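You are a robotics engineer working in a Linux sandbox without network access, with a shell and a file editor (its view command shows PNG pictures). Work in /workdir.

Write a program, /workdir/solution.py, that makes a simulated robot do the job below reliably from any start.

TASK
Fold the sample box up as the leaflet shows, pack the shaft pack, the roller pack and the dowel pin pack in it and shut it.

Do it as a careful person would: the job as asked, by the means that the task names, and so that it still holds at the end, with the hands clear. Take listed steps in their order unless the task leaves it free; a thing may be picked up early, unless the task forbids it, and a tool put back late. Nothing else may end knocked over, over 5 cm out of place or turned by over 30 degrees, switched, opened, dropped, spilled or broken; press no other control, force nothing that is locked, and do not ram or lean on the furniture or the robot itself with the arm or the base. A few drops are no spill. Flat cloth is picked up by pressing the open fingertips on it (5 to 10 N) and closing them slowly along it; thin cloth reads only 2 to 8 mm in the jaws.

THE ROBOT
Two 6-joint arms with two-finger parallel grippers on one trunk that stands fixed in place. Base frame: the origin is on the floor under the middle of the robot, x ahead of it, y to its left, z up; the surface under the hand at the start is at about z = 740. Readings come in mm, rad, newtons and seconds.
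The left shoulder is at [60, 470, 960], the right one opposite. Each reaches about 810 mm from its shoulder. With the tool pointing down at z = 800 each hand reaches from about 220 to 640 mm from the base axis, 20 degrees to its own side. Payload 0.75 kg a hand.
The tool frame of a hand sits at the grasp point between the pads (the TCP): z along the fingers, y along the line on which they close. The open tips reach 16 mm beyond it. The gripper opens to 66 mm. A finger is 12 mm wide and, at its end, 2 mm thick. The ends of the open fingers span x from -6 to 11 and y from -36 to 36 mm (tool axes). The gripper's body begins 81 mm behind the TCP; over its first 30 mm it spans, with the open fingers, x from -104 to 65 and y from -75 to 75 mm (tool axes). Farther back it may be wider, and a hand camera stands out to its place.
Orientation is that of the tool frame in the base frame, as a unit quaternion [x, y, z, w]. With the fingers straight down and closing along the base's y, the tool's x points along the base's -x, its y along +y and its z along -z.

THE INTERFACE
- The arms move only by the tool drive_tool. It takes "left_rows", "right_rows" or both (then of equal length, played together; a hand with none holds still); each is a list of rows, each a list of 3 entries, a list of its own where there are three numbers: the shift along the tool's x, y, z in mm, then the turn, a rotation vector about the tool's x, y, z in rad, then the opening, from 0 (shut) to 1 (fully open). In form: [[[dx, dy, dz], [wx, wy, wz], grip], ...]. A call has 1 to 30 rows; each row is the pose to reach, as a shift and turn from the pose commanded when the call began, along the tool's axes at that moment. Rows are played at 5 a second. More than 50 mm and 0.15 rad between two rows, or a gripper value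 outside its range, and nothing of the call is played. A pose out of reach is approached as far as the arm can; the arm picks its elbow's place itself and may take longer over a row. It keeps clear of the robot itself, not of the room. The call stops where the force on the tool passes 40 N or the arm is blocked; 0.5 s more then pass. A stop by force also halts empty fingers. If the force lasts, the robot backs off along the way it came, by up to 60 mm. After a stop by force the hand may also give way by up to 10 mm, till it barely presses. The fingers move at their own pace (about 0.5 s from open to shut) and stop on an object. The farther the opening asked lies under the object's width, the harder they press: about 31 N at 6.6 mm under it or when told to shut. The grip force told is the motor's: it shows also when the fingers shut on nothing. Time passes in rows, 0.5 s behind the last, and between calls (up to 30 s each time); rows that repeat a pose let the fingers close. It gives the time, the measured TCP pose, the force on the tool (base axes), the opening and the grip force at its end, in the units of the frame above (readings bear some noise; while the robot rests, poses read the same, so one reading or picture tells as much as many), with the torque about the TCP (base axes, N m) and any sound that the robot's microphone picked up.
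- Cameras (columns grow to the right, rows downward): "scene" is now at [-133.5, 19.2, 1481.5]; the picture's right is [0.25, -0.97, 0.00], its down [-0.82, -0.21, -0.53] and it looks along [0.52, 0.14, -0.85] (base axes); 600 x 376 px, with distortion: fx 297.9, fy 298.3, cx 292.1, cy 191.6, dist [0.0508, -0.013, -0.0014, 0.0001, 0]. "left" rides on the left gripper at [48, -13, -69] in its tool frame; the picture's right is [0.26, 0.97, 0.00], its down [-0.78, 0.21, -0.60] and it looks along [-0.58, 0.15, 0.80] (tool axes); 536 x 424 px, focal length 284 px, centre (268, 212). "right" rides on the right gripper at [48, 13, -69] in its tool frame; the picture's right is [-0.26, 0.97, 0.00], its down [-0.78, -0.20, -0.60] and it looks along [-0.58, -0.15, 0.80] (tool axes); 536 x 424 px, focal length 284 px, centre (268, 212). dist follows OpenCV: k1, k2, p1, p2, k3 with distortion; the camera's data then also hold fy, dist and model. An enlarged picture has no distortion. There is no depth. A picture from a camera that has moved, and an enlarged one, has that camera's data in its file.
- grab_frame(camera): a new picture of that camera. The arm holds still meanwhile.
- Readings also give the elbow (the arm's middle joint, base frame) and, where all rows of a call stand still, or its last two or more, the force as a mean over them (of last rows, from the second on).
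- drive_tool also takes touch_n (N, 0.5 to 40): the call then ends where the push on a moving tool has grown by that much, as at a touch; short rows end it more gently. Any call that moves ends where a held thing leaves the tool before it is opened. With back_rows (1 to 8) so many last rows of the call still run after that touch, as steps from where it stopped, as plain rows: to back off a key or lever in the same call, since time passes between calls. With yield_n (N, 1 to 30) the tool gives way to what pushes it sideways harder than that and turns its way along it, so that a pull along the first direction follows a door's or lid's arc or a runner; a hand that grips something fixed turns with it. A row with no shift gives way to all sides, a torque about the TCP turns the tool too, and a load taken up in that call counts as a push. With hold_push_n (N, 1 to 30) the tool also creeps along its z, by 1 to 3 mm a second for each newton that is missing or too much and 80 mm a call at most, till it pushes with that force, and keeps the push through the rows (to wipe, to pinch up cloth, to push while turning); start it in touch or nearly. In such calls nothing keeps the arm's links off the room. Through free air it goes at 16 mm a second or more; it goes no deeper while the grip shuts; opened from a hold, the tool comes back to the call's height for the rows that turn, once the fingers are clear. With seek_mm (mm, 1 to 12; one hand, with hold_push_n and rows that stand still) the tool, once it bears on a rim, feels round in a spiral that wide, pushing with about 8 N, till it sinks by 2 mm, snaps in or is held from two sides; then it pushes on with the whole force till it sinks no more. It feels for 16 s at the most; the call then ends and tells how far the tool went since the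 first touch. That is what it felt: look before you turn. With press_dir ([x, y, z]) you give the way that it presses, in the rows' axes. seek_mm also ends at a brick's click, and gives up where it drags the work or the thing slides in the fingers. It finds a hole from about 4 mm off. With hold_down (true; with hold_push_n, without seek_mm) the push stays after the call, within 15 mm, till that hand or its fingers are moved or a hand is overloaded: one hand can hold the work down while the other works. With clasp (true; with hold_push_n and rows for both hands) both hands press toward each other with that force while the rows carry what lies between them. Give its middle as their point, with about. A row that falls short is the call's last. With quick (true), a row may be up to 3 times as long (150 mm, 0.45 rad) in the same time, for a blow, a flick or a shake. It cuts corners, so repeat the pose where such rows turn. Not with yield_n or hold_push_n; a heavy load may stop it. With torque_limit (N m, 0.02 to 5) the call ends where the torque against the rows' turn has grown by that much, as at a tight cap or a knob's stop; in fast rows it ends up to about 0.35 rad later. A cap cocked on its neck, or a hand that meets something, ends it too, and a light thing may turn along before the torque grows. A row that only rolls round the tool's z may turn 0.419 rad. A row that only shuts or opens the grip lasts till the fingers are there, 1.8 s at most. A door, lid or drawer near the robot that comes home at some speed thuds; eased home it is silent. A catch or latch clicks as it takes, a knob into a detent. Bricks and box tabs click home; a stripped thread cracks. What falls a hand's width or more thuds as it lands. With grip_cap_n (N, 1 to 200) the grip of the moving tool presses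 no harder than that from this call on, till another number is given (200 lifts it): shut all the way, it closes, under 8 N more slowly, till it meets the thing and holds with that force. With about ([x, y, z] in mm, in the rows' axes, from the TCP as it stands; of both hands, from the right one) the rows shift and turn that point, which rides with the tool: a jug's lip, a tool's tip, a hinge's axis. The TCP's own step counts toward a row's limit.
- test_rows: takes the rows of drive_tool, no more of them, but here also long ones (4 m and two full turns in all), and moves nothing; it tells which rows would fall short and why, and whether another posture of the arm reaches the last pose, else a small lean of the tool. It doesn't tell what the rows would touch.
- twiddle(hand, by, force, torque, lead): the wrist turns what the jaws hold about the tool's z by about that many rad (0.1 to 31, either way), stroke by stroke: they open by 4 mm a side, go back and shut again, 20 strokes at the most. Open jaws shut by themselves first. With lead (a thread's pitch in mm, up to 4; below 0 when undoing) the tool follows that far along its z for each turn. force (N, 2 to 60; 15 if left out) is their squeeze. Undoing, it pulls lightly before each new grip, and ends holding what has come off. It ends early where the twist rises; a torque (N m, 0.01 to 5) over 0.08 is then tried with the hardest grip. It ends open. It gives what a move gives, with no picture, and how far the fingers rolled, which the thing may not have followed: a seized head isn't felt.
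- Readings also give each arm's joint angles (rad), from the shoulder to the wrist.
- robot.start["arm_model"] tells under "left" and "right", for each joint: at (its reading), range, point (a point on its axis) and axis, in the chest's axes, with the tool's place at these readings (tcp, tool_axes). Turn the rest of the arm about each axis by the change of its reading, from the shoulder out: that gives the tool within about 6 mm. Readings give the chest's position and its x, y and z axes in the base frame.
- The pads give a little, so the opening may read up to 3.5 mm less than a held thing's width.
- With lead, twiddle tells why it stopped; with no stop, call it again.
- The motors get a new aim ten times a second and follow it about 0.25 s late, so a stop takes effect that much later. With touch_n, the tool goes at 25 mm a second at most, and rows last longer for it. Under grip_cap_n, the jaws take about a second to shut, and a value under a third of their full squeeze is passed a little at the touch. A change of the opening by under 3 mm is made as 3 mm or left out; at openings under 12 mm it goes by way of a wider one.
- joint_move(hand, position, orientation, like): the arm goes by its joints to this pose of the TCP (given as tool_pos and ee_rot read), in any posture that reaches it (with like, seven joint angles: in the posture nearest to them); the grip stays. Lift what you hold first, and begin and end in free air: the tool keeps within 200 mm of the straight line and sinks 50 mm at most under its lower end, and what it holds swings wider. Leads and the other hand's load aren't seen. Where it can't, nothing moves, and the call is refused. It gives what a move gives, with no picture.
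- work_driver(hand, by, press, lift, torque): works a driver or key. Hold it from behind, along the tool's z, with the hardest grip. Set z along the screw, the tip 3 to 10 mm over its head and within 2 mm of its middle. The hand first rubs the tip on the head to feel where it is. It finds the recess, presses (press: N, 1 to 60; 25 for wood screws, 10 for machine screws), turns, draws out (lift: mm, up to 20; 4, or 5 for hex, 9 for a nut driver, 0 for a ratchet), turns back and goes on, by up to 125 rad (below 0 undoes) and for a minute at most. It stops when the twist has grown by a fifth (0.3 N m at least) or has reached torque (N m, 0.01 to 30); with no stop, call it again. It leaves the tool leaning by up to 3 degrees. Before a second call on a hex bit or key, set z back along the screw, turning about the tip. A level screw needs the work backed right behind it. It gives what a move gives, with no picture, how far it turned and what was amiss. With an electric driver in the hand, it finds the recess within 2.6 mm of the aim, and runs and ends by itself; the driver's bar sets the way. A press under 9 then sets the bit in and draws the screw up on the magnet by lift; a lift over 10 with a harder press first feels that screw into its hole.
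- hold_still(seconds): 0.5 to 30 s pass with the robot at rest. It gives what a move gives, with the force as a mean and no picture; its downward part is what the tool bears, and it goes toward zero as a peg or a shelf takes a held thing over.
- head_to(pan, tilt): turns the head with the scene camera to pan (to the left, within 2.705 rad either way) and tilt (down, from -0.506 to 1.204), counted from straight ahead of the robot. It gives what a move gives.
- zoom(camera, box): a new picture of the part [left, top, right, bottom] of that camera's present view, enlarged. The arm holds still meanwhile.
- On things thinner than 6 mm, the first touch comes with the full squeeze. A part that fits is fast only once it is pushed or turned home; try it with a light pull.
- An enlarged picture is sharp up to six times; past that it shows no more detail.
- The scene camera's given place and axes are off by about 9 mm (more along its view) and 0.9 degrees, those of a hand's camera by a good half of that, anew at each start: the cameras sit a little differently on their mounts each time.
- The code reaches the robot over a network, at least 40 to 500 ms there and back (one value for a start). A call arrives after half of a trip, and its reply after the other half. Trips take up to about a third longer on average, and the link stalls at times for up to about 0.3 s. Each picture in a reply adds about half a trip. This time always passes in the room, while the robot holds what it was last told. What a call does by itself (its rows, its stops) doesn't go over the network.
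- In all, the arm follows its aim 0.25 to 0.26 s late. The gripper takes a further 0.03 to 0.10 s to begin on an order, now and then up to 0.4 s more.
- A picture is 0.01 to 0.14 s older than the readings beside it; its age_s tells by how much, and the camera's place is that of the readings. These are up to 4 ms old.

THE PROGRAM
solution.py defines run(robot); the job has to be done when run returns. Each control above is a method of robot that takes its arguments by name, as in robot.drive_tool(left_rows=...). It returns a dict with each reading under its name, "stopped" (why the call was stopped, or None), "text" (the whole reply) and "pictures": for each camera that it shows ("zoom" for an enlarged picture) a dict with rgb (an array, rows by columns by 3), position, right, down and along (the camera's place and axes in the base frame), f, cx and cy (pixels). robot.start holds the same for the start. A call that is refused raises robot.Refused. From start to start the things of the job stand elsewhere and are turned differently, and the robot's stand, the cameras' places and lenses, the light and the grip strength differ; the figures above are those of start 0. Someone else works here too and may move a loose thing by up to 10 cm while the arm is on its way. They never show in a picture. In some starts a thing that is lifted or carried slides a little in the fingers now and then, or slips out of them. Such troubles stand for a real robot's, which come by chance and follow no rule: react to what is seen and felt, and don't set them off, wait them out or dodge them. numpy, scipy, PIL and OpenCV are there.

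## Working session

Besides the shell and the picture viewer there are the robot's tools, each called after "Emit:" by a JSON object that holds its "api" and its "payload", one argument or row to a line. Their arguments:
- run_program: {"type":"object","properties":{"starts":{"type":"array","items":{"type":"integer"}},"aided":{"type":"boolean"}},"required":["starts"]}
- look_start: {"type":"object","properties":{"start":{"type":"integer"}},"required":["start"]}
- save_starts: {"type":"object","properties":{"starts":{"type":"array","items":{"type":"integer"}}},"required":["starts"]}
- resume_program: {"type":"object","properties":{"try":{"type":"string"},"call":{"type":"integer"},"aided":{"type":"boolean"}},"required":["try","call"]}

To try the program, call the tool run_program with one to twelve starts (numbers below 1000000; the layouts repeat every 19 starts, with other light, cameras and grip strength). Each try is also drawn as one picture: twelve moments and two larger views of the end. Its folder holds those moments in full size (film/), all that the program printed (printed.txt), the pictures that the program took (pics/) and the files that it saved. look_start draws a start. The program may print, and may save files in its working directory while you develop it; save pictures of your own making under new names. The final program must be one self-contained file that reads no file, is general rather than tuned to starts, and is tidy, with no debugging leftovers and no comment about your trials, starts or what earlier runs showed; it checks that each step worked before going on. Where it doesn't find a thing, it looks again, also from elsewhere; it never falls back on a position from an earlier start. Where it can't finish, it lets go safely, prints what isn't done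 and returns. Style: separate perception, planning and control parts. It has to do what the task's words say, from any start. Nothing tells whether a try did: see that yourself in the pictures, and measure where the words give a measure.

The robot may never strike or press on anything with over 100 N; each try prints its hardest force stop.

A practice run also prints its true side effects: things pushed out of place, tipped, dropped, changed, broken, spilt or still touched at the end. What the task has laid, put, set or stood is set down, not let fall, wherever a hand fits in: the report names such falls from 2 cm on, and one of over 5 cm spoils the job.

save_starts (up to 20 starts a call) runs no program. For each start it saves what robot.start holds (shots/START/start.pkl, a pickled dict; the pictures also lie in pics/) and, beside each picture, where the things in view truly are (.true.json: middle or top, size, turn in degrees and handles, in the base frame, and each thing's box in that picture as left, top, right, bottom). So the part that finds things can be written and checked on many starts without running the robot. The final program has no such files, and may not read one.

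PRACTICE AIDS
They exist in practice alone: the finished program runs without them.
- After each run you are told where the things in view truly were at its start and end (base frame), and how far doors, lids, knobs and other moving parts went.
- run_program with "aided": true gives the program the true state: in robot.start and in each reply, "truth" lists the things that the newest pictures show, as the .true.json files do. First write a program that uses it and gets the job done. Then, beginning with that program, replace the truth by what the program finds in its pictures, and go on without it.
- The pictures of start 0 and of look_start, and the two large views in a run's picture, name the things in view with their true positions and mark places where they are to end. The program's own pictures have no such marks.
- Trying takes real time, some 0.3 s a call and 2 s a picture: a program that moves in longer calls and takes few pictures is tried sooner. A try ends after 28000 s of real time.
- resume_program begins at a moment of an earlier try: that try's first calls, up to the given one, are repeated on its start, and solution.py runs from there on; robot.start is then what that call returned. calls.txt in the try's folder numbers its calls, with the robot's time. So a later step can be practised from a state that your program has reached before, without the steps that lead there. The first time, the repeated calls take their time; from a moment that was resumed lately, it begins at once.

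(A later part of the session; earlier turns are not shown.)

Emit:
{"api": "run_program", "payload": {
  "starts": [4],
  "aided": true
}}

```text
start 4: the program ran to its end; ended at 3 s after 7 calls; force stops 0; side effects: none; picture: runs/002_start4/film.png
truly, at the start (base frame, mm): sample box middle [418.0, 340.0, 741.0], turned 24.0 degrees; shaft pack middle [355.0, -15.0, 752.0], turned 52.0 degrees; sample box inside top [418.0, 342.0, 743.0], turned 24.0 degrees; roller pack middle [518.0, 66.0, 754.0], turned 57.0 degrees; dowel pin pack middle [575.0, -43.0, 750.0], turned 76.0 degrees; new wheel middle [530.0, -800.0, 756.0], turned -78.0 degrees; sample box back wall middle [374.0, 439.0, 741.0], turned to -0.0 degrees (shut 90.0, open 0.0); sample box left back ear middle [262.0, 389.0, 741.0], turned to 0.0 degrees (shut 90.0, open 0.0); sample box left side middle [306.0, 291.0, 741.0], turned to 0.0 degrees (shut 90.0, open 0.0); sample box right back ear middle [487.0, 489.0, 741.0], turned to 0.0 degrees (shut 90.0, open 0.0); sample box lid middle [333.0, 534.0, 741.0], turned to 0.0 degrees (shut 90.0, open 0.0); sample box right side middle [531.0, 390.0, 741.0], turned to 0.0 degrees (shut 90.0, open 0.0); sample box front wall middle [462.0, 241.0, 741.0], turned to -0.0 degrees (shut 90.0, open 0.0); sample box left lid wing middle [229.0, 491.0, 741.0], turned to 0.0 degrees (shut 90.0, open 0.0); sample box right lid wing middle [434.0, 582.0, 741.0], turned to 0.0 degrees (shut 90.0, open 0.0); sample box wall top middle [474.0, 214.0, 741.0], turned to -0.0 degrees (shut 90.0, open 0.0)
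truly, at the end (base frame, mm): sample box middle [418.0, 340.0, 741.0], turned 24.0 degrees; shaft pack middle [355.0, -15.0, 752.0], turned 52.0 degrees; sample box inside top [418.0, 342.0, 743.0], turned 24.0 degrees; roller pack middle [518.0, 66.0, 754.0], turned 57.0 degrees; dowel pin pack middle [575.0, -43.0, 750.0], turned 76.0 degrees; new wheel middle [530.0, -800.0, 756.0], turned -78.0 degrees; sample box back wall middle [374.0, 439.0, 741.0], turned to -0.0 degrees (shut 90.0, open 0.0); sample box left back ear middle [262.0, 389.0, 741.0], turned to 0.0 degrees (shut 90.0, open 0.0); sample box left side middle [306.0, 291.0, 741.0], turned to 0.0 degrees (shut 90.0, open 0.0); sample box right back ear middle [487.0, 489.0, 741.0], turned to 0.0 degrees (shut 90.0, open 0.0); sample box lid middle [333.0, 534.0, 741.0], turned to 0.0 degrees (shut 90.0, open 0.0); sample box right side middle [531.0, 390.0, 741.0], turned to 0.0 degrees (shut 90.0, open 0.0); sample box front wall middle [462.0, 241.0, 741.0], turned to -0.0 degrees (shut 90.0, open 0.0); sample box left lid wing middle [229.0, 491.0, 741.0], turned to 0.0 degrees (shut 90.0, open 0.0); sample box right lid wing middle [434.0, 582.0, 741.0], turned to 0.0 degrees (shut 90.0, open 0.0); sample box wall top middle [474.0, 214.0, 741.0], turned to -0.0 degrees (shut 90.0, open 0.0)
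truly, parts that move: sample box back wall turns from 90 (shut) to 0 (open) degrees: -0 at the start, -0 to -0 on the way, -0 at the end; sample box left back ear turns from 90 (shut) to 0 (open) degrees: 0 at the start, 0 to 0 on the way, 0 at the end; sample box left side turns from 90 (shut) to 0 (open) degrees: 0 at the start, 0 to 0 on the way, 0 at the end; sample box right back ear turns from 90 (shut) to 0 (open) degrees: 0 at the start, 0 to 0 on the way, 0 at the end; sample box lid turns from 90 (shut) to 0 (open) degrees: 0 at the start, 0 to 0 on the way, 0 at the end; sample box right side turns from 90 (shut) to 0 (open) degrees: 0 at the start, 0 to 0 on the way, 0 at the end; sample box front wall turns from 90 (shut) to 0 (open) degrees: -0 at the start, -0 to -0 on the way, -0 at the end; sample box left lid wing turns from 90 (shut) to 0 (open) degrees: 0 at the start, 0 to 0 on the way, 0 at the end
, {'name': 'sample box inside', 'top': [418.0, 342.0, 743.0], 'size': [166.0, 126.0], 'yaw': 24.0}, {'name': 'roller pack', 'centre': [518.0, 66.0, 754.0], 'size': [86.0, 30.0, 28.0], 'yaw': 57.0, 'tilt': 0, 'foot_top_z': [740.0, 768.0]}, {'name': 'dowel pin pack', 'centre': [575.0, -43.0, 750.0], 'size': [70.0, 44.0, 20.0], 'yaw': 76.0, 'tilt': 0, 'foot_top_z': [740.0, 760.0]}, {'name': 'new wheel', 'centre': [530.0, -800.0, 756.0], 'size': [56.0, 56.0, 32.0], 'yaw': -78.0, 'tilt': 0, 'foot_top_z': [740.0, 772.0]}, {'name': 'sample box back wall', 'centre': [374.0, 439.0, 741.0], 'moves': 'turns', 'axis': [0.91, 0.4, 0.0], 'pivot': [385.0, 415.0, 741.0], 'now': -0.0, 'shut_open': [90.0, 0.0]}, {'name': 'sample box left back ear', 'centre': [262.0, 389.0, 741.0], 'handles': [[263.0, 414.0, 741.0]], 'moves': 'turns', 'axis': [0.91, 0.4, 0.0], 'pivot': [273.0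, 362.0, 741.0], 'now': 0.0, 'shut_open': [90.0, 0.0]}, {'name': 'sample box left side', 'centre': [306.0, 291.0, 741.0], 'moves': 'turns', 'axis': [-0.4, 0.91, 0.0], 'pivot': [330.0, 301.0, 741.0], 'now': 0.0, 'shut_open': [90.0, 0.0]}, {'name': 'sample box right back ear', 'centre': [487.0, 489.0, 741.0], 'handles': [[474.0, 508.0, 741.0]], 'moves': 'turns', 'axis': [0.91, 0.4, 0.0], 'pivot': [500.0, 462.0, 741.0], 'now': 0.0, 'shut_open': [90.0, 0.0]}, {'name': 'sample box lid', 'centre': [333.0, 534.0, 741.0], 'moves': 'turns', 'axis': [0.91, 0.4, 0.0], 'pivot': [364.0, 463.0, 741.0], 'now': 0.0, 'shut_open': [90.0, 0.0]}, {'name': 'sample box right side', 'centre': [531.0, 390.0, 741.0], 'moves': 'turns', 'axis': [0.4, -0.91, 0.0], 'pivot': [507.0, 380.0, 741.0], 'now': 0.0, 'shut_open': [90.0, 0.0]}, {'name': 'sample box front wall', 'centre': [462.0, 241.0, 741.0], 'moves': 'turns', 'axis': [-0.91, -0.4, 0.0], 'pivot': [451.0, 266.0, 741.0], 'now': -0.0, 'shut_open': [90.0, 0.0]}, {'name': 'sample box left lid wing', 'centre': [229.0, 491.0, 741.0], 'handles': [[208.0, 496.0, 741.0]], 'moves': 'turns', 'axis': [-0.4, 0.91, 0.0], 'pivot': [249.0, 496.0, 741.0], 'now': 0.0, 'shut_open': [90.0, 0.0]}, {'name': 'sample box right lid wing', 'centre': [434.0, 582.0, 741.0], 'handles': [[444.0, 600.0, 741.0]], 'moves': 'turns', 'axis': [0.4, -0.91, 0.0], 'pivot': [417.0, 571.0, 741.0], 'now': 0.0, 'shut_open': [90.0, 0.0]}, {'name': 'sample box wall top', 'centre': [474.0, 214.0, 741.0], 'moves': 'turns', 'axis': [-0.91, -0.4, 0.0], 'pivot': [473.0, 217.0, 741.0], 'now': -0.0, 'shut_open': [90.0, 0.0]}]
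```

```bash
cd /workdir; ls -R runs/002_start4 | head -40; head -c 1500 runs/002_start4/printed.txt; cat runs/002_start4/calls.txt
```

```text
runs/002_start4:
calls.txt
film
film.png
pics
printed.txt
solution.py

runs/002_start4/film:
00_0s.png
01_0s.png
02_0s.png
03_0s.png
04_0s.png
05_0s.png
06_3s.png
07_3s.png
08_3s.png
09_3s.png
10_3s.png
11_3s.png

runs/002_start4/pics:
000_left.json
000_left.png
000_right.json
000_right.png
000_scene.json
000_scene.png
001_zoom.json
001_zoom.png
002_zoom.json
002_zoom.png
003_zoom.json
003_zoom.png
004_zoom.json
004_zoom.png
005_zoom.json
005_zoom.png
006_zoom.json
dict_keys(['stopped', 'text', 'clock', 'left_tool_pos', 'left_ee_rot', 'left_ft_force', 'left_ft_torque', 'left_width', 'left_grasp_force', 'left_joint angles', 'left_elbow', 'right_tool_pos', 'right_ee_rot', 'right_ft_force', 'right_ft_torque', 'right_width', 'right_grasp_force', 'right_joint angles', 'right_elbow', 'chest position', 'chest axes', 'head pan, tilt', 'truth', 'pictures', 'arm_model'])
3.30 times; it has an f, cx and cy of its own
{'position': array([-125.9,   40.3, 1500.3]), 'right': array([ 0.4449, -0.8956,  0.    ]), 'down': array([-0.6309, -0.3134, -0.7097]), 'along': array([ 0.6356,  0.3157, -0.7045]), 'f': 835.5, 'cx': 159.8, 'cy': 299.4, 'age_s': 0.038, 'rgb': (377, 600, 3)}
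[{'name': 'sample box', 'centre': [418.0, 340.0, 741.0], 'size': [193.0, 163.0, 3.0], 'yaw': 24.0, 'tilt': 0, 'foot_top_z': [740.0, 743.0]}, {'name': 'shaft pack', 'centre': [355.0, -15.0, 752.0], 'size': [164.0, 24.0, 24.0], 'yaw': 52.0, 'tilt': 0, 'foot_top_z': [740.0, 764.0]}, {'name': 'sample box inside', 'top': [418.0, 342.0, 743.0], 'size': [166.0, 126.0], 'yaw': 24.0}, {'name': 'roller pack', 'centre': [518.0, 66.0, 754.0], 'size': [86.0, 30.0, 28.0], 'yaw': 57.0, 'tilt': 0, 'foot_top_z': [740.0, 768.0]}, {'name': 'dowel pin pack', 'centre': [575.0, -43.0, 750.0], 'size': [70.0, 44.0, 20.0], 'yaw': 76.0, 'tilt': 0, 'foot_top_z': [740.0, 760.0]}, {'name': 'new wheel', 'centre': [530.0, -800.0, 756.0], 'size': [56.0, 56.0, 32.0], 'yaw': -78.0, 'tilt': 0, 'foot_top_z': [740.0, 771 0.2 s zoom
2 0.6 s zoom
3 1.2 s zoom
4 1.6 s zoom
5 2.1 s zoom
6 2.5 s zoom
7 3.0 s zoom
```

View /workdir/runs/002_start4/pics/001_zoom.png

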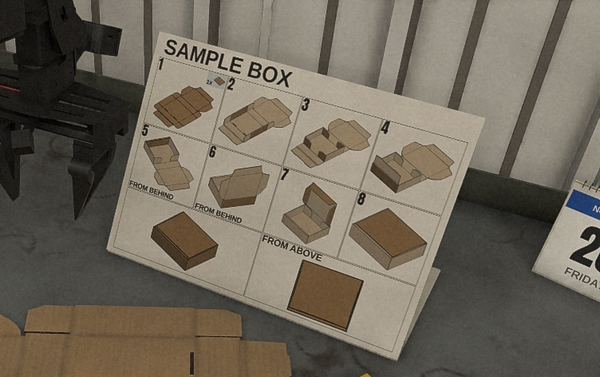

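```bash
cd /workdir; cat > mont.py <<'E'
import sys
from PIL import Image, ImageDraw
import os
def mont(files,out,cols=2,scale=1.0,label=True):
    ims=[Image.open(f).convert('RGB') for f in files]
    ims=[im.resize((int(im.width*scale),int(im.height*scale)),Image.LANCZOS) for im in ims]
    w=max(i.width for i in ims);h=max(i.height for i in ims)
    rows=(len(ims)+cols-1)//cols
    W=Image.new('RGB',(w*cols,h*rows))
    for i,im in enumerate(ims):
        if label: ImageDraw.Draw(im).text((3,3),os.path.basename(files[i]),fill=(255,255,0))
        W.paste(im,((i%cols)*w,(i//cols)*h))
    W.save(out)
if __name__=='__main__':
    mont(sys.argv[4:],sys.argv[1],int(sys.argv[2]),float(sys.argv[3]))
E
python3 mont.py /tmp/a.png 2 1.4 runs/002_start4/pics/00[2-5]_zoom.png
```

```text
(no output)
```

View /tmp/a.png

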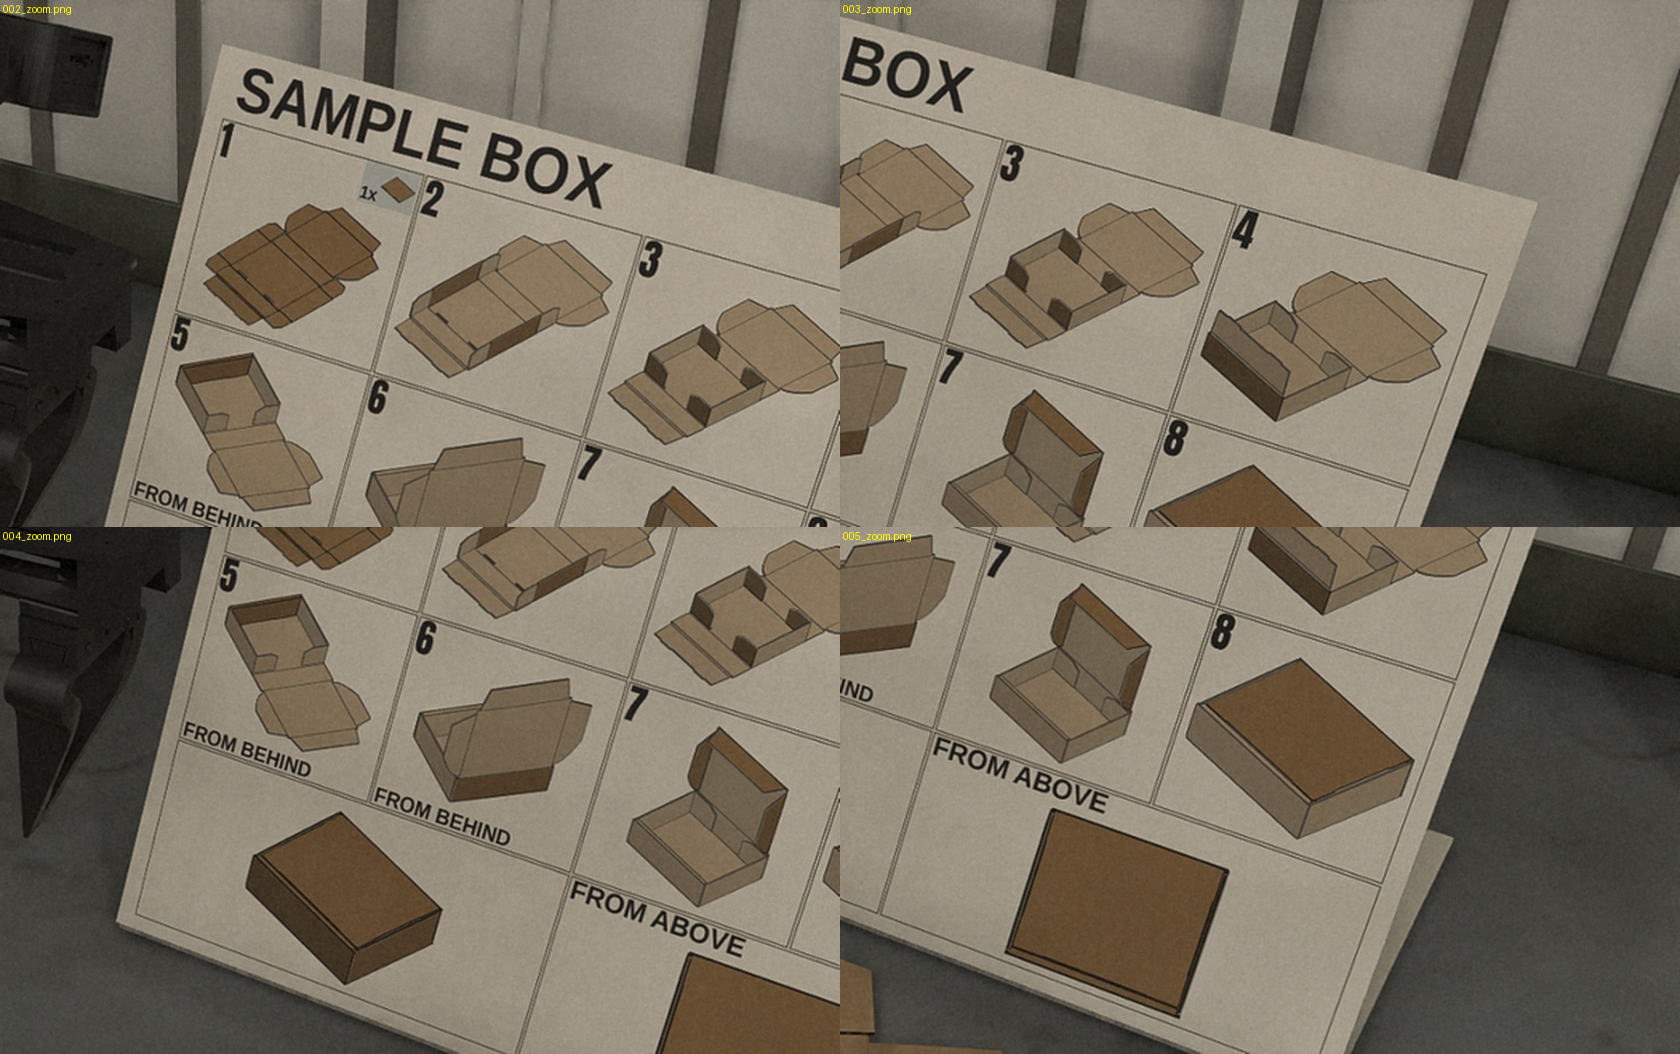

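View /workdir/runs/002_start4/film.png

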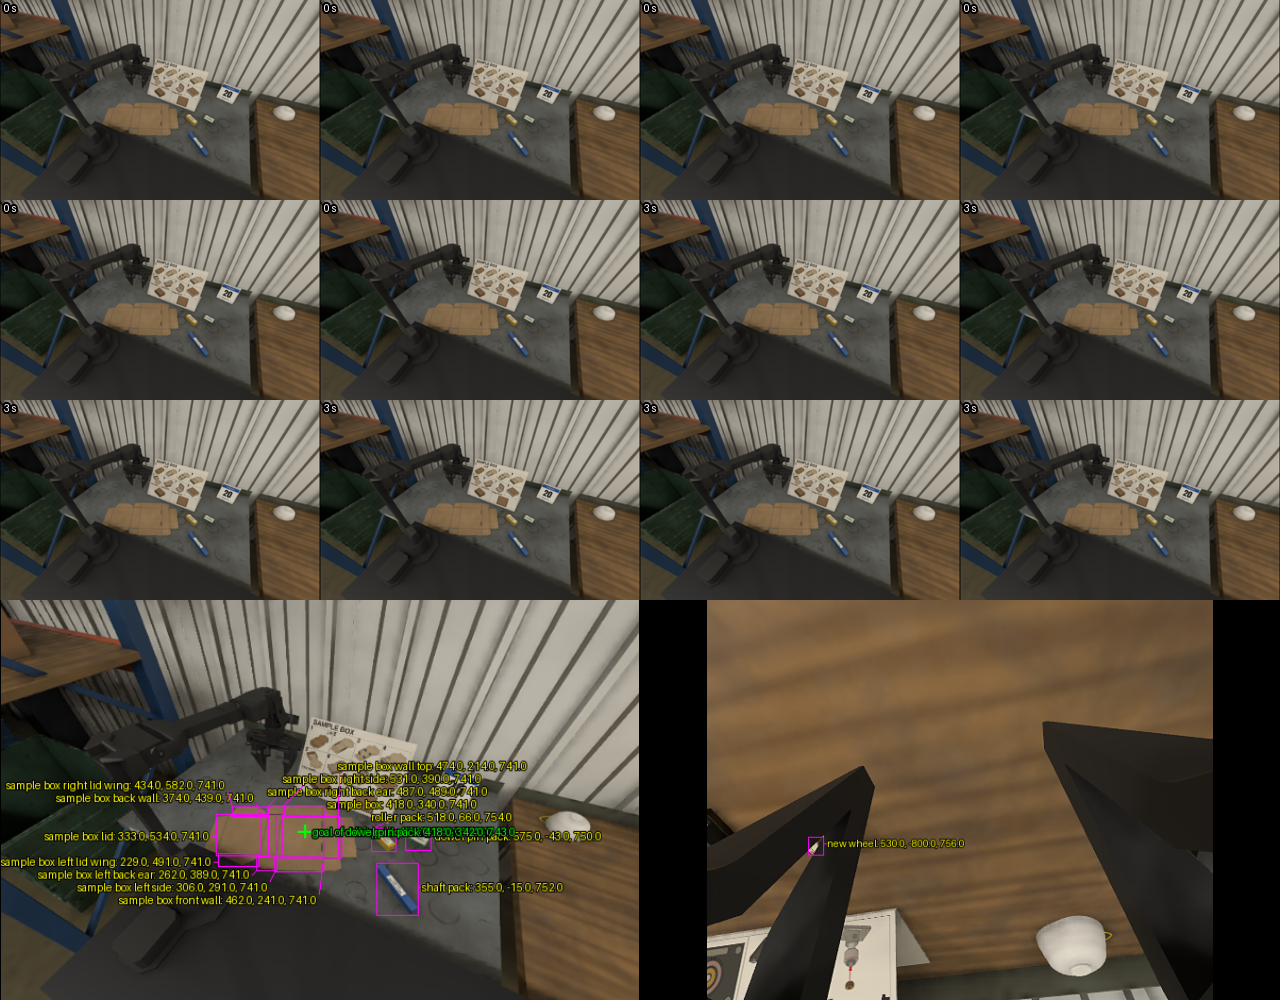

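```bash
cd /workdir; pip list 2>/dev/null | head -50; which gcc g++ clang; cat > solution.py <<'E'
import numpy as np, time, os, pickle
def run(robot):
    print(os.getcwd(), os.path.exists('/workdir/mont.py'))
    t=time.time()
    r=robot.drive_tool(left_rows=[[[0,0,0],[0,0,0],1]]*2)
    print(r['text']); print(r.keys(), r['pictures'].keys(), time.time()-t)
    robot.zoom(camera='scene',box=[0,0,300,188])
    robot.zoom(camera='scene',box=[300,0,600,188])
    r=robot.grab_frame(camera='left')
    print(r['text']); print(r.keys())
    for b in ([0,0,268,212],[268,0,536,212],[0,212,268,424],[268,212,536,424]):
        robot.zoom(camera='left',box=b)
    r=robot.drive_tool(left_rows=[[[0,0,0],[0,0,0],0]]*4)
    r=robot.test_rows(right_rows=[[[0,300,200],[0,0,0],0]])
    print(r['text'])
    r=robot.head_to(pan=0.2,tilt=0.8)
    print(r['text'],r['pictures'].keys())
    r=robot.hold_still(seconds=0.5)
    print(r['text'],r['pictures'].keys())
E
```

```text
which: no gcc in (/usr/local/sbin:/usr/local/bin:/usr/sbin:/usr/bin:/sbin:/bin)
which: no g++ in (/usr/local/sbin:/usr/local/bin:/usr/sbin:/usr/bin:/sbin:/bin)
which: no clang in (/usr/local/sbin:/usr/local/bin:/usr/sbin:/usr/bin:/sbin:/bin)
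```

Emit:
{"api": "run_program", "payload": {
  "starts": [7]
}}

```text
start 7: the program ran to its end; ended at 10 s after 12 calls; force stops 0; side effects: none; picture: runs/003_start7/film.png
truly, at the start (base frame, mm): sample box middle [375.0, 147.0, 741.0], turned 2.0 degrees; shaft pack middle [523.0, -166.0, 752.0], turned -11.0 degrees; sample box inside top [375.0, 149.0, 743.0], turned 2.0 degrees; roller pack middle [375.0, -222.0, 754.0], turned -45.0 degrees; dowel pin pack middle [537.0, -327.0, 750.0], turned 166.0 degrees; sample box left side middle [252.0, 143.0, 741.0], turned to 0.0 degrees (shut 90.0, open 0.0); sample box front wall middle [379.0, 39.0, 741.0], turned to -0.0 degrees (shut 90.0, open 0.0); sample box back wall middle [372.0, 255.0, 741.0], turned to -0.0 degrees (shut 90.0, open 0.0); sample box left front ear middle [256.0, 36.0, 741.0], turned to -0.0 degrees (shut 90.0, open 0.0); sample box left back ear middle [249.0, 251.0, 741.0], turned to 0.0 degrees (shut 90.0, open 0.0); sample box wall top middle [379.0, 9.0, 741.0], turned to -0.0 degrees (shut 90.0, open 0.0); sample box inner wall middle [380.0, -20.0, 741.0], turned to -0.0 degrees (shut 90.0, open 0.0); sample box right side middle [498.0, 151.0, 741.0], turned to 0.0 degrees (shut 90.0, open 0.0); sample box right front ear middle [501.0, 43.0, 741.0], turned to -0.0 degrees (shut 90.0, open 0.0); sample box right back ear middle [495.0, 258.0, 741.0], turned to 0.0 degrees (shut 90.0, open 0.0); sample box lid middle [369.0, 358.0, 741.0], turned to 0.0 degrees (shut 90.0, open 0.0)
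truly, at the end (base frame, mm): sample box middle [375.0, 147.0, 741.0], turned 2.0 degrees; shaft pack middle [523.0, -166.0, 752.0], turned -11.0 degrees; sample box inside top [375.0, 149.0, 743.0], turned 2.0 degrees; roller pack middle [375.0, -222.0, 754.0], turned -45.0 degrees; dowel pin pack middle [537.0, -327.0, 750.0], turned 166.0 degrees; sample box left side middle [252.0, 143.0, 741.0], turned to 0.0 degrees (shut 90.0, open 0.0); sample box front wall middle [379.0, 39.0, 741.0], turned to -0.0 degrees (shut 90.0, open 0.0); sample box left front ear middle [256.0, 36.0, 741.0], turned to -0.0 degrees (shut 90.0, open 0.0); sample box back wall middle [372.0, 255.0, 741.0], turned to -0.0 degrees (shut 90.0, open 0.0); sample box left back ear middle [249.0, 251.0, 741.0], turned to 0.0 degrees (shut 90.0, open 0.0); sample box wall top middle [379.0, 9.0, 741.0], turned to -0.0 degrees (shut 90.0, open 0.0); sample box inner wall middle [380.0, -20.0, 741.0], turned to -0.0 degrees (shut 90.0, open 0.0); sample box right side middle [498.0, 151.0, 741.0], turned to 0.0 degrees (shut 90.0, open 0.0); sample box right front ear middle [501.0, 43.0, 741.0], turned to -0.0 degrees (shut 90.0, open 0.0); sample box right back ear middle [495.0, 258.0, 741.0], turned to 0.0 degrees (shut 90.0, open 0.0); sample box lid middle [369.0, 358.0, 741.0], turned to 0.0 degrees (shut 90.0, open 0.0)
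truly, parts that move: sample box left side turns from 90 (shut) to 0 (open) degrees: 0 at the start, 0 to 0 on the way, 0 at the end; sample box front wall turns from 90 (shut) to 0 (open) degrees: -0 at the start, -0 to -0 on the way, -0 at the end; sample box back wall turns from 90 (shut) to 0 (open) degrees: -0 at the start, -0 to -0 on the way, -0 at the end; sample box left front ear turns from 90 (shut) to 0 (open) degrees: -0 at the start, -0 to -0 on the way, -0 at the end; sample box left back ear turns from 90 (shut) to 0 (open) degrees: 0 at the start, 0 to 0 on the way, 0 at the end; sample box wall top turns from 90 (shut) to 0 (open) degrees: -0 at the start, -0 to -0 on the way, -0 at the end; sample box inner wall turns from 90 (shut) to 0 (open) degrees: -0 at the start, -0 to -0 on the way, -0 at the end; sample box right side turns from 90 (shut) to 0 (open) degrees: 0 at the start, 0 to 0 on the way, 0 at the end
4, -2.094]
chest position: [-0.0, 0.0, 960.2]
chest axes: [[1.0, 0.0, 0.0], [0.0, 1.0, 0.0], [0.0, 0.0, 1.0]]
head pan, tilt: [-0.134, 1.007]
dict_keys(['stopped', 'text', 'clock', 'left_tool_pos', 'left_ee_rot', 'left_ft_force', 'left_mean force', 'left_ft_torque', 'left_width', 'left_grasp_force', 'left_joint angles', 'left_elbow', 'right_tool_pos', 'right_ee_rot', 'right_ft_force', 'right_mean force', 'right_ft_torque', 'right_width', 'right_grasp_force', 'right_joint angles', 'right_elbow', "left joints allow a turn about the tool's z of", 'chest position', 'chest axes', 'head pan, tilt', 'pictures']) dict_keys([]) 0.4616684913635254
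taken
dict_keys(['stopped', 'text', 'taken', 'pictures'])
right hand would fall short: row 1 (row 1: joint 2 at its end (1 is at the shoulder); short by 58.0 mm and 0.0 rad; no clear posture reaches the last pose from here; it does with the tool turned by [0.367, -0.367, 0.0] rad about the base axes)
clock: 8.4
left_tool_pos: [326.0, 134.8, 1020.4]
left_ee_rot: [0.002, 1.0, 0.006, -0.005]
left_ft_force: [-1.5, 0.1, -1.6]
left_ft_torque: [-0.11, -0.2, 0.03]
left_width: 0.0
left_grasp_force: 24.1
left_joint angles: [0.899, 0.25, 0.0, 1.375, 0.002, 1.534, 0.895]
left_elbow: [142.0, 367.0, 1235.8]
right_tool_pos: [417.4, -234.5, 980.6]
right_ee_rot: [-0.003, 1.0, -0.004, -0.006]
right_ft_force: [0.3, -0.1, 0.5]
right_ft_torque: [0.15, -0.05, 0.0]
right_width: 66.0
right_grasp_force: 0.1
right_joint angles: [0.583, 0.264, 0.0, 1.487, 0.0, 1.405, 0.578]
right_elbow: [172.9, -395.0, 1234.1]
chest position: [-0.0, 0.0, 960.2]
chest axes: [[1.0, 0.0, 0.0], [0.0, 1.0, 0.0], [0.0, 0.0, 1.0]]
head pan, tilt: [0.201, 0.801] dict_keys([])
clock: 9.7
left_tool_pos: [326.0, 134.8, 1020.4]
left_ee_rot: [0.002, 1.0, 0.006, -0.005]
left_ft_force: [-1.0, 1.1, -1.4]
left_mean force: [-1.3, 1.35, -1.51]
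left_ft_torque: [-0.15, -0.2, 0.03]
left_width: 0.0
left_grasp_force: 24.8
left_joint angles: [0.899, 0.25, 0.0, 1.375, 0.002, 1.534, 0.895]
left_elbow: [142.0, 367.0, 1235.8]
right_tool_pos: [417.4, -234.5, 980.6]
right_ee_rot: [-0.003, 1.0, -0.004, -0.006]
right_ft_force: [1.0, 0.5, -0.5]
right_mean force: [0.28, 0.2, -0.21]
right_ft_torque: [0.14, -0.1, 0.01]
right_width: 66.0
right_grasp_force: 0.0
right_joint angles: [0.583, 0.264, 0.0, 1.487, 0.0, 1.405, 0.578]
right_elbow: [172.9, -395.0, 1234.1]
chest position: [-0.0, 0.0, 960.2]
chest axes: [[1.0, 0.0, 0.0], [0.0, 1.0, 0.0], [0.0, 0.0, 1.0]]
head pan, tilt: [0.202, 0.801] dict_keys([])
```

```bash
cd /workdir; head -32 runs/003_start7/printed.txt; ls runs/003_start7/pics; python3 -c "
import pkgutil;print([m.name for m in pkgutil.iter_modules() if 'site-packages' in str(m.module_finder)])"; python3 mont.py /tmp/a.png 2 1.4 runs/003_start7/pics/*zoom.png
```

```text
/workdir/runs/003_start7 True
clock: 1.1
left_tool_pos: [326.2, 135.1, 1020.4]
left_ee_rot: [0.002, 1.0, 0.007, -0.005]
left_ft_force: [1.4, -2.5, 1.6]
left_mean force: [1.47, -1.62, 1.12]
left_ft_torque: [0.2, 0.09, 0.03]
left_width: 66.0
left_grasp_force: 0.0
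left_joint angles: [0.899, 0.25, 0.0, 1.375, 0.0, 1.534, 0.894]
left_elbow: [142.0, 367.0, 1235.8]
right_tool_pos: [417.4, -234.4, 980.7]
right_ee_rot: [-0.003, 1.0, -0.004, -0.006]
right_ft_force: [5.0, 3.2, 3.0]
right_mean force: [4.64, 3.03, 1.94]
right_ft_torque: [-0.16, 0.11, -0.02]
right_width: 66.0
right_grasp_force: 0.0
right_joint angles: [0.583, 0.264, 0.0, 1.487, 0.0, 1.405, 0.578]
right_elbow: [172.9, -395.0, 1234.1]
left joints allow a turn about the tool's z of: [3.84, -2.094]
chest position: [-0.0, 0.0, 960.2]
chest axes: [[1.0, 0.0, 0.0], [0.0, 1.0, 0.0], [0.0, 0.0, 1.0]]
head pan, tilt: [-0.134, 1.007]
dict_keys(['stopped', 'text', 'clock', 'left_tool_pos', 'left_ee_rot', 'left_ft_force', 'left_mean force', 'left_ft_torque', 'left_width', 'left_grasp_force', 'left_joint angles', 'left_elbow', 'right_tool_pos', 'right_ee_rot', 'right_ft_force', 'right_mean force', 'right_ft_torque', 'right_width', 'right_grasp_force', 'right_joint angles', 'right_elbow', "left joints allow a turn about the tool's z of", 'chest position', 'chest axes', 'head pan, tilt', 'pictures']) dict_keys([]) 0.4616684913635254
taken
dict_keys(['stopped', 'text', 'taken', 'pictures'])
right hand would fall short: row 1 (row 1: joint 2 at its end (1 is at the shoulder); short by 58.0 mm and 0.0 rad; no clear posture reaches the last pose from here; it does with the tool turned by [0.367, -0.367, 0.0] rad about the base axes)
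clock: 8.4
left_tool_pos: [326.0, 134.8, 1020.4]
left_ee_rot: [0.002, 1.0, 0.006, -0.005]
left_ft_force: [-1.5, 0.1, -1.6]
000_left.json
000_left.png
000_right.json
000_right.png
000_scene.json
000_scene.png
002_zoom.json
002_zoom.png
003_zoom.json
003_zoom.png
004_left.json
004_left.png
005_zoom.json
005_zoom.png
006_zoom.json
006_zoom.png
007_zoom.json
007_zoom.png
008_zoom.json
008_zoom.png
['OpenGL', 'PIL', 'absl', 'etils', 'fsspec', 'glfw', 'importlib_resources', 'mujoco', 'numpy', 'scipy', 'typing_extensions', 'zipp']
```

View /tmp/a.png

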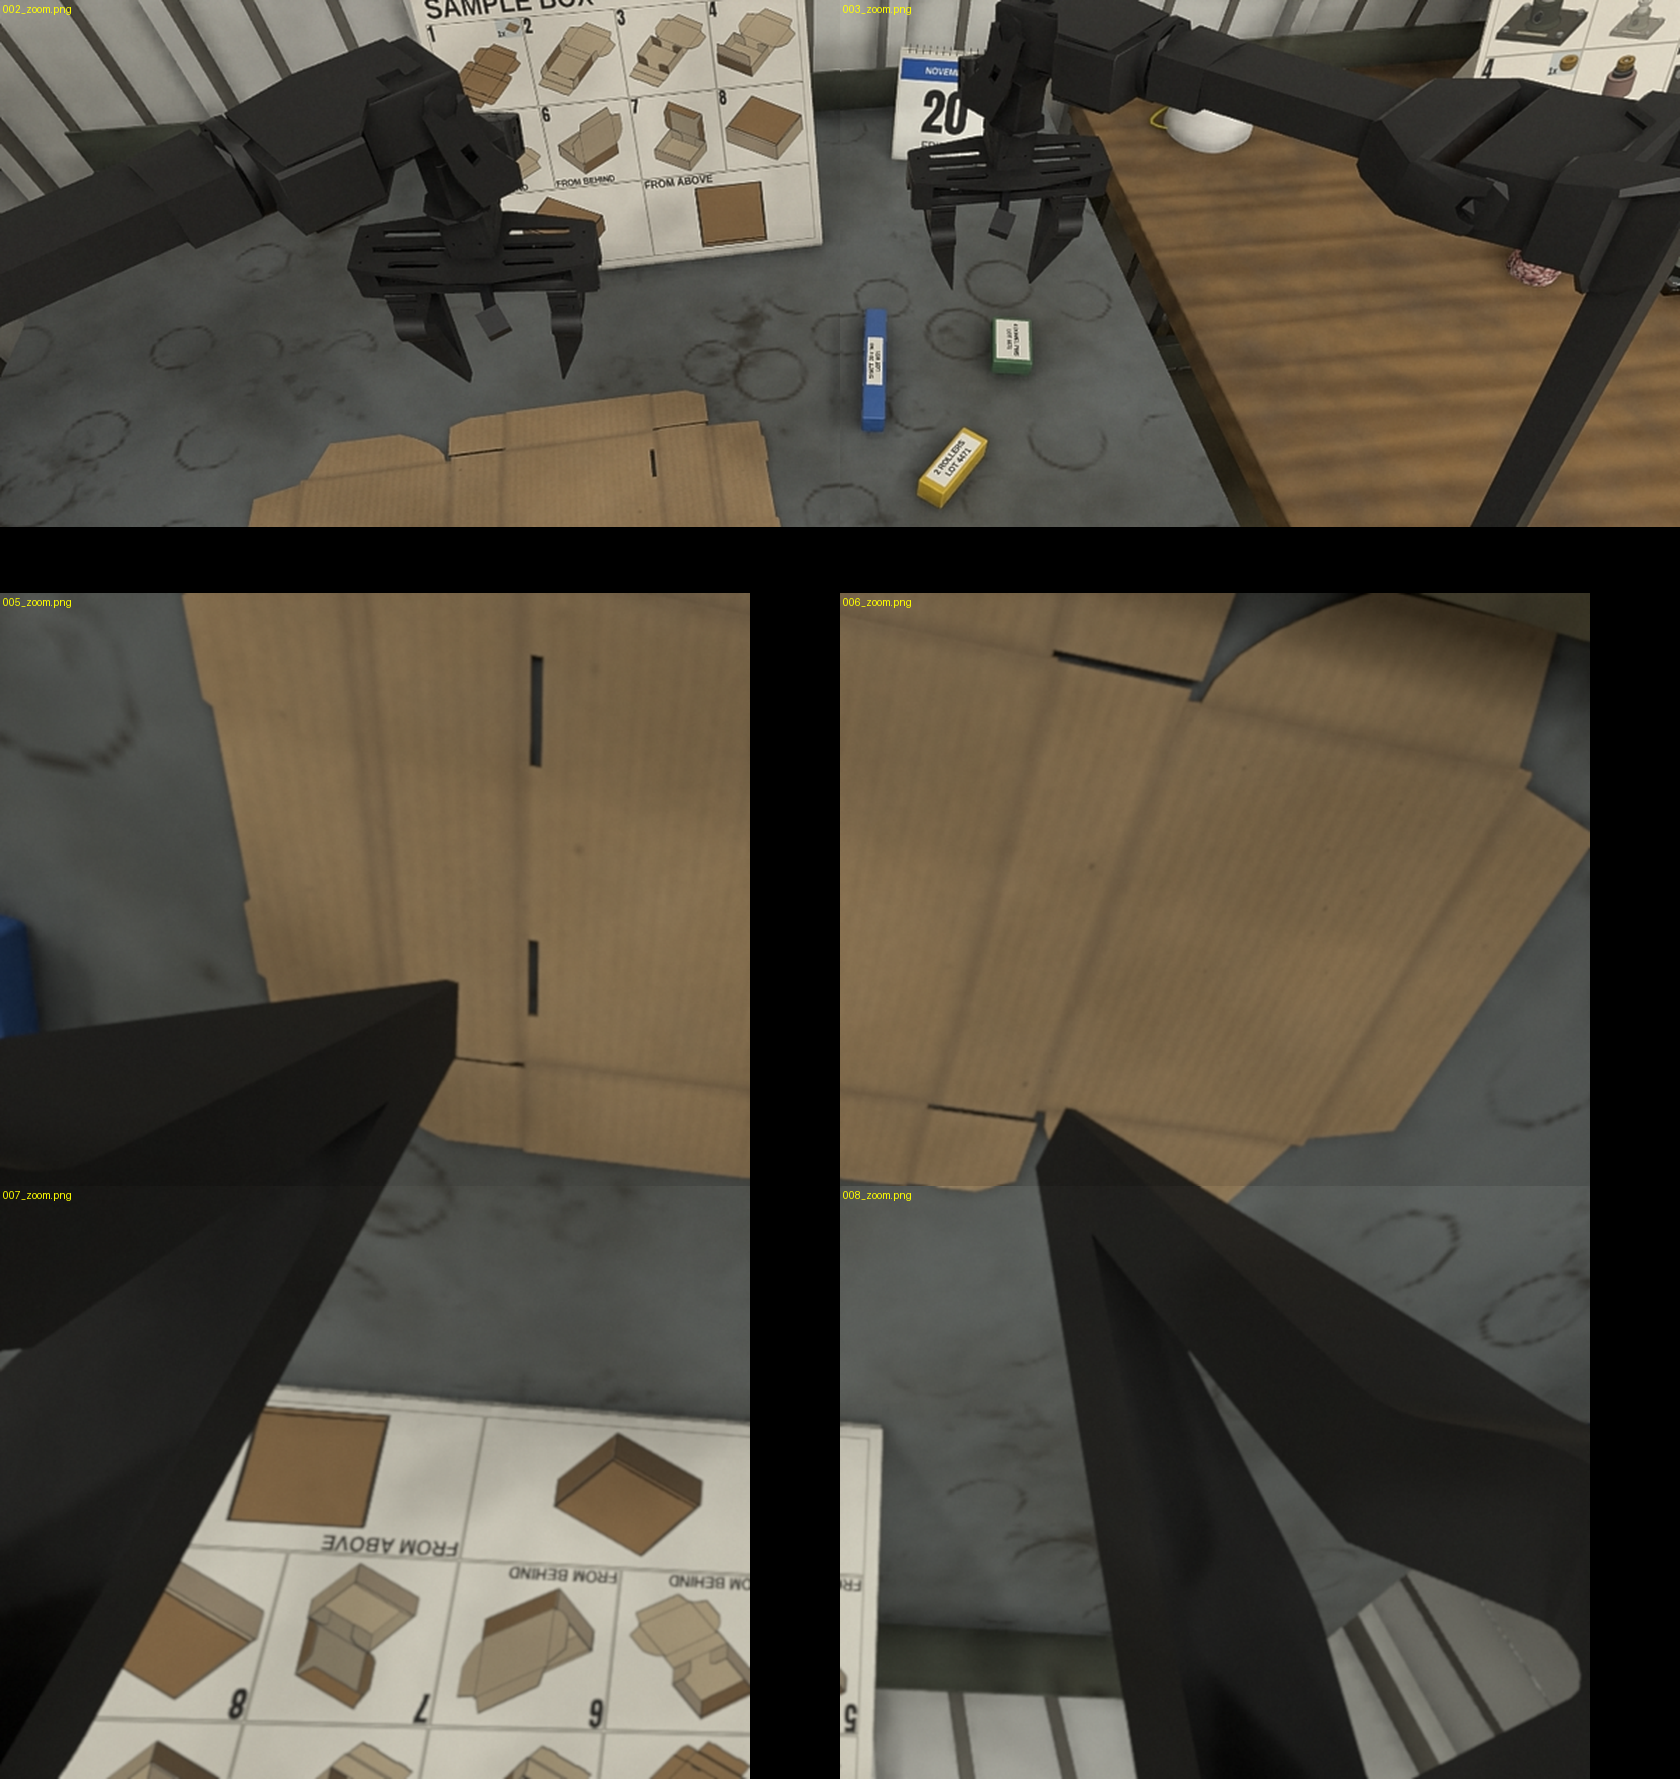

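```bash
cd /workdir; cat > solution.py <<'E'
def run(robot):
    for b in ([118,95,218,158],[195,95,295,158],[118,122,218,185],[195,122,295,185]):
        robot.zoom(camera='scene',box=b)
E
cat > devutil.py <<'E'
import json,numpy as np,cv2
def loadpic(p):
    c=json.load(open(p[:-4]+'.json')); c['rgb']=cv2.imread(p)[:,:,::-1].copy(); return c
def proj(c,P):
    P=np.asarray(P,float); R=np.array([c['right'],c['down'],c['along']]); q=(P-np.array(c['position']))@R.T
    x=q[...,0]/q[...,2];y=q[...,1]/q[...,2]
    if c.get('dist') is not None:
        k1,k2,p1,p2,k3=c['dist'];r2=x*x+y*y;f=1+k1*r2+k2*r2*r2+k3*r2**3
        x,y=x*f+2*p1*x*y+p2*(r2+2*x*x),y*f+p1*(r2+2*y*y)+2*p2*x*y
    return np.stack([c['f']*x+c['cx'],c.get('fy',c['f'])*y+c['cy']],-1)
def topview(c,x0,x1,y0,y1,res,z=740):
    xs=np.arange(x1,x0,-res);ys=np.arange(y1,y0,-res)
    X,Y=np.meshgrid(xs,ys,indexing='ij');uv=proj(c,np.stack([X,Y,0*X+z],-1)).astype(np.float32)
    return cv2.remap(c['rgb'],uv[...,0],uv[...,1],cv2.INTER_LINEAR)
E
python3 - <<'E'
from devutil import *
ims=[]
for s in range(19):
    c=loadpic(f'shots/{s}/pics/000_scene.png')
    im=topview(c,100,950,-550,850,3.5)
    for x in range(200,1000,200): cv2.line(im,(0,int((950-x)/3.5)),(400,int((950-x)/3.5)),(255,255,0),1)
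    for y in (-400,0,400): cv2.line(im,(int((850-y)/3.5),0),(int((850-y)/3.5),300),(255,255,0),1)
    cv2.putText(im,str(s),(5,20),0,0.7,(255,0,0),2)
    ims.append(im)
ims.append(0*im)
cv2.imwrite('/tmp/a.png',np.vstack([np.hstack(ims[i*4:i*4+4]) for i in range(5)])[:,:,::-1])
E
```

```text
(no output)
```

Emit:
{"api": "run_program", "payload": {
  "starts": [8]
}}

```text
start 8: the program ran to its end; ended at 1 s after 4 calls; force stops 0; side effects: none; picture: runs/004_start8/film.png
truly, at the start (base frame, mm): sample box middle [452.0, 286.0, 741.0], turned 2.0 degrees; shaft pack middle [360.0, 72.0, 752.0], turned 2.0 degrees; sample box inside top [452.0, 288.0, 743.0], turned 2.0 degrees; roller pack middle [487.0, -61.0, 754.0], turned -93.0 degrees; dowel pin pack middle [596.0, -116.0, 750.0], turned -76.0 degrees; sample box back wall middle [449.0, 394.0, 741.0], turned to -0.0 degrees (shut 90.0, open 0.0); sample box right back ear middle [572.0, 397.0, 741.0], turned to 0.0 degrees (shut 90.0, open 0.0); sample box lid middle [446.0, 497.0, 741.0], turned to 0.0 degrees (shut 90.0, open 0.0); sample box right side middle [575.0, 290.0, 741.0], turned to 0.0 degrees (shut 90.0, open 0.0); sample box left back ear middle [326.0, 390.0, 741.0], turned to 0.0 degrees (shut 90.0, open 0.0); sample box right lid wing middle [558.0, 504.0, 741.0], turned to 0.0 degrees (shut 90.0, open 0.0); sample box left side middle [329.0, 282.0, 741.0], turned to 0.0 degrees (shut 90.0, open 0.0); sample box left lid wing middle [333.0, 497.0, 741.0], turned to 0.0 degrees (shut 90.0, open 0.0); sample box front wall middle [455.0, 178.0, 741.0], turned to -0.0 degrees (shut 90.0, open 0.0); sample box right front ear middle [578.0, 182.0, 741.0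], turned to -0.0 degrees (shut 90.0, open 0.0); sample box lid flap middle [443.0, 596.0, 741.0], turned to 0.0 degrees (shut 90.0, open 0.0)
truly, at the end (base frame, mm): sample box middle [452.0, 286.0, 741.0], turned 2.0 degrees; shaft pack middle [360.0, 72.0, 752.0], turned 2.0 degrees; sample box inside top [452.0, 288.0, 743.0], turned 2.0 degrees; roller pack middle [487.0, -61.0, 754.0], turned -93.0 degrees; dowel pin pack middle [596.0, -116.0, 750.0], turned -76.0 degrees; sample box back wall middle [449.0, 394.0, 741.0], turned to -0.0 degrees (shut 90.0, open 0.0); sample box right back ear middle [572.0, 397.0, 741.0], turned to 0.0 degrees (shut 90.0, open 0.0); sample box lid middle [446.0, 497.0, 741.0], turned to 0.0 degrees (shut 90.0, open 0.0); sample box right side middle [575.0, 290.0, 741.0], turned to 0.0 degrees (shut 90.0, open 0.0); sample box left back ear middle [326.0, 390.0, 741.0], turned to 0.0 degrees (shut 90.0, open 0.0); sample box right lid wing middle [558.0, 504.0, 741.0], turned to 0.0 degrees (shut 90.0, open 0.0); sample box left side middle [329.0, 282.0, 741.0], turned to 0.0 degrees (shut 90.0, open 0.0); sample box left lid wing middle [333.0, 497.0, 741.0], turned to 0.0 degrees (shut 90.0, open 0.0); sample box front wall middle [455.0, 178.0, 741.0], turned to -0.0 degrees (shut 90.0, open 0.0); sample box right front ear middle [578.0, 182.0, 741.0], turned to -0.0 degrees (shut 90.0, open 0.0); sample box lid flap middle [443.0, 596.0, 741.0], turned to 0.0 degrees (shut 90.0, open 0.0)
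truly, parts that move: sample box back wall turns from 90 (shut) to 0 (open) degrees: -0 at the start, -0 to -0 on the way, -0 at the end; sample box right back ear turns from 90 (shut) to 0 (open) degrees: 0 at the start, 0 to 0 on the way, 0 at the end; sample box lid turns from 90 (shut) to 0 (open) degrees: 0 at the start, 0 to 0 on the way, 0 at the end; sample box right side turns from 90 (shut) to 0 (open) degrees: 0 at the start, 0 to 0 on the way, 0 at the end; sample box left back ear turns from 90 (shut) to 0 (open) degrees: 0 at the start, 0 to 0 on the way, 0 at the end; sample box right lid wing turns from 90 (shut) to 0 (open) degrees: 0 at the start, 0 to 0 on the way, 0 at the end; sample box left side turns from 90 (shut) to 0 (open) degrees: 0 at the start, 0 to 0 on the way, 0 at the end; sample box left lid wing turns from 90 (shut) to 0 (open) degrees: 0 at the start, 0 to 0 on the way, 0 at the end
```

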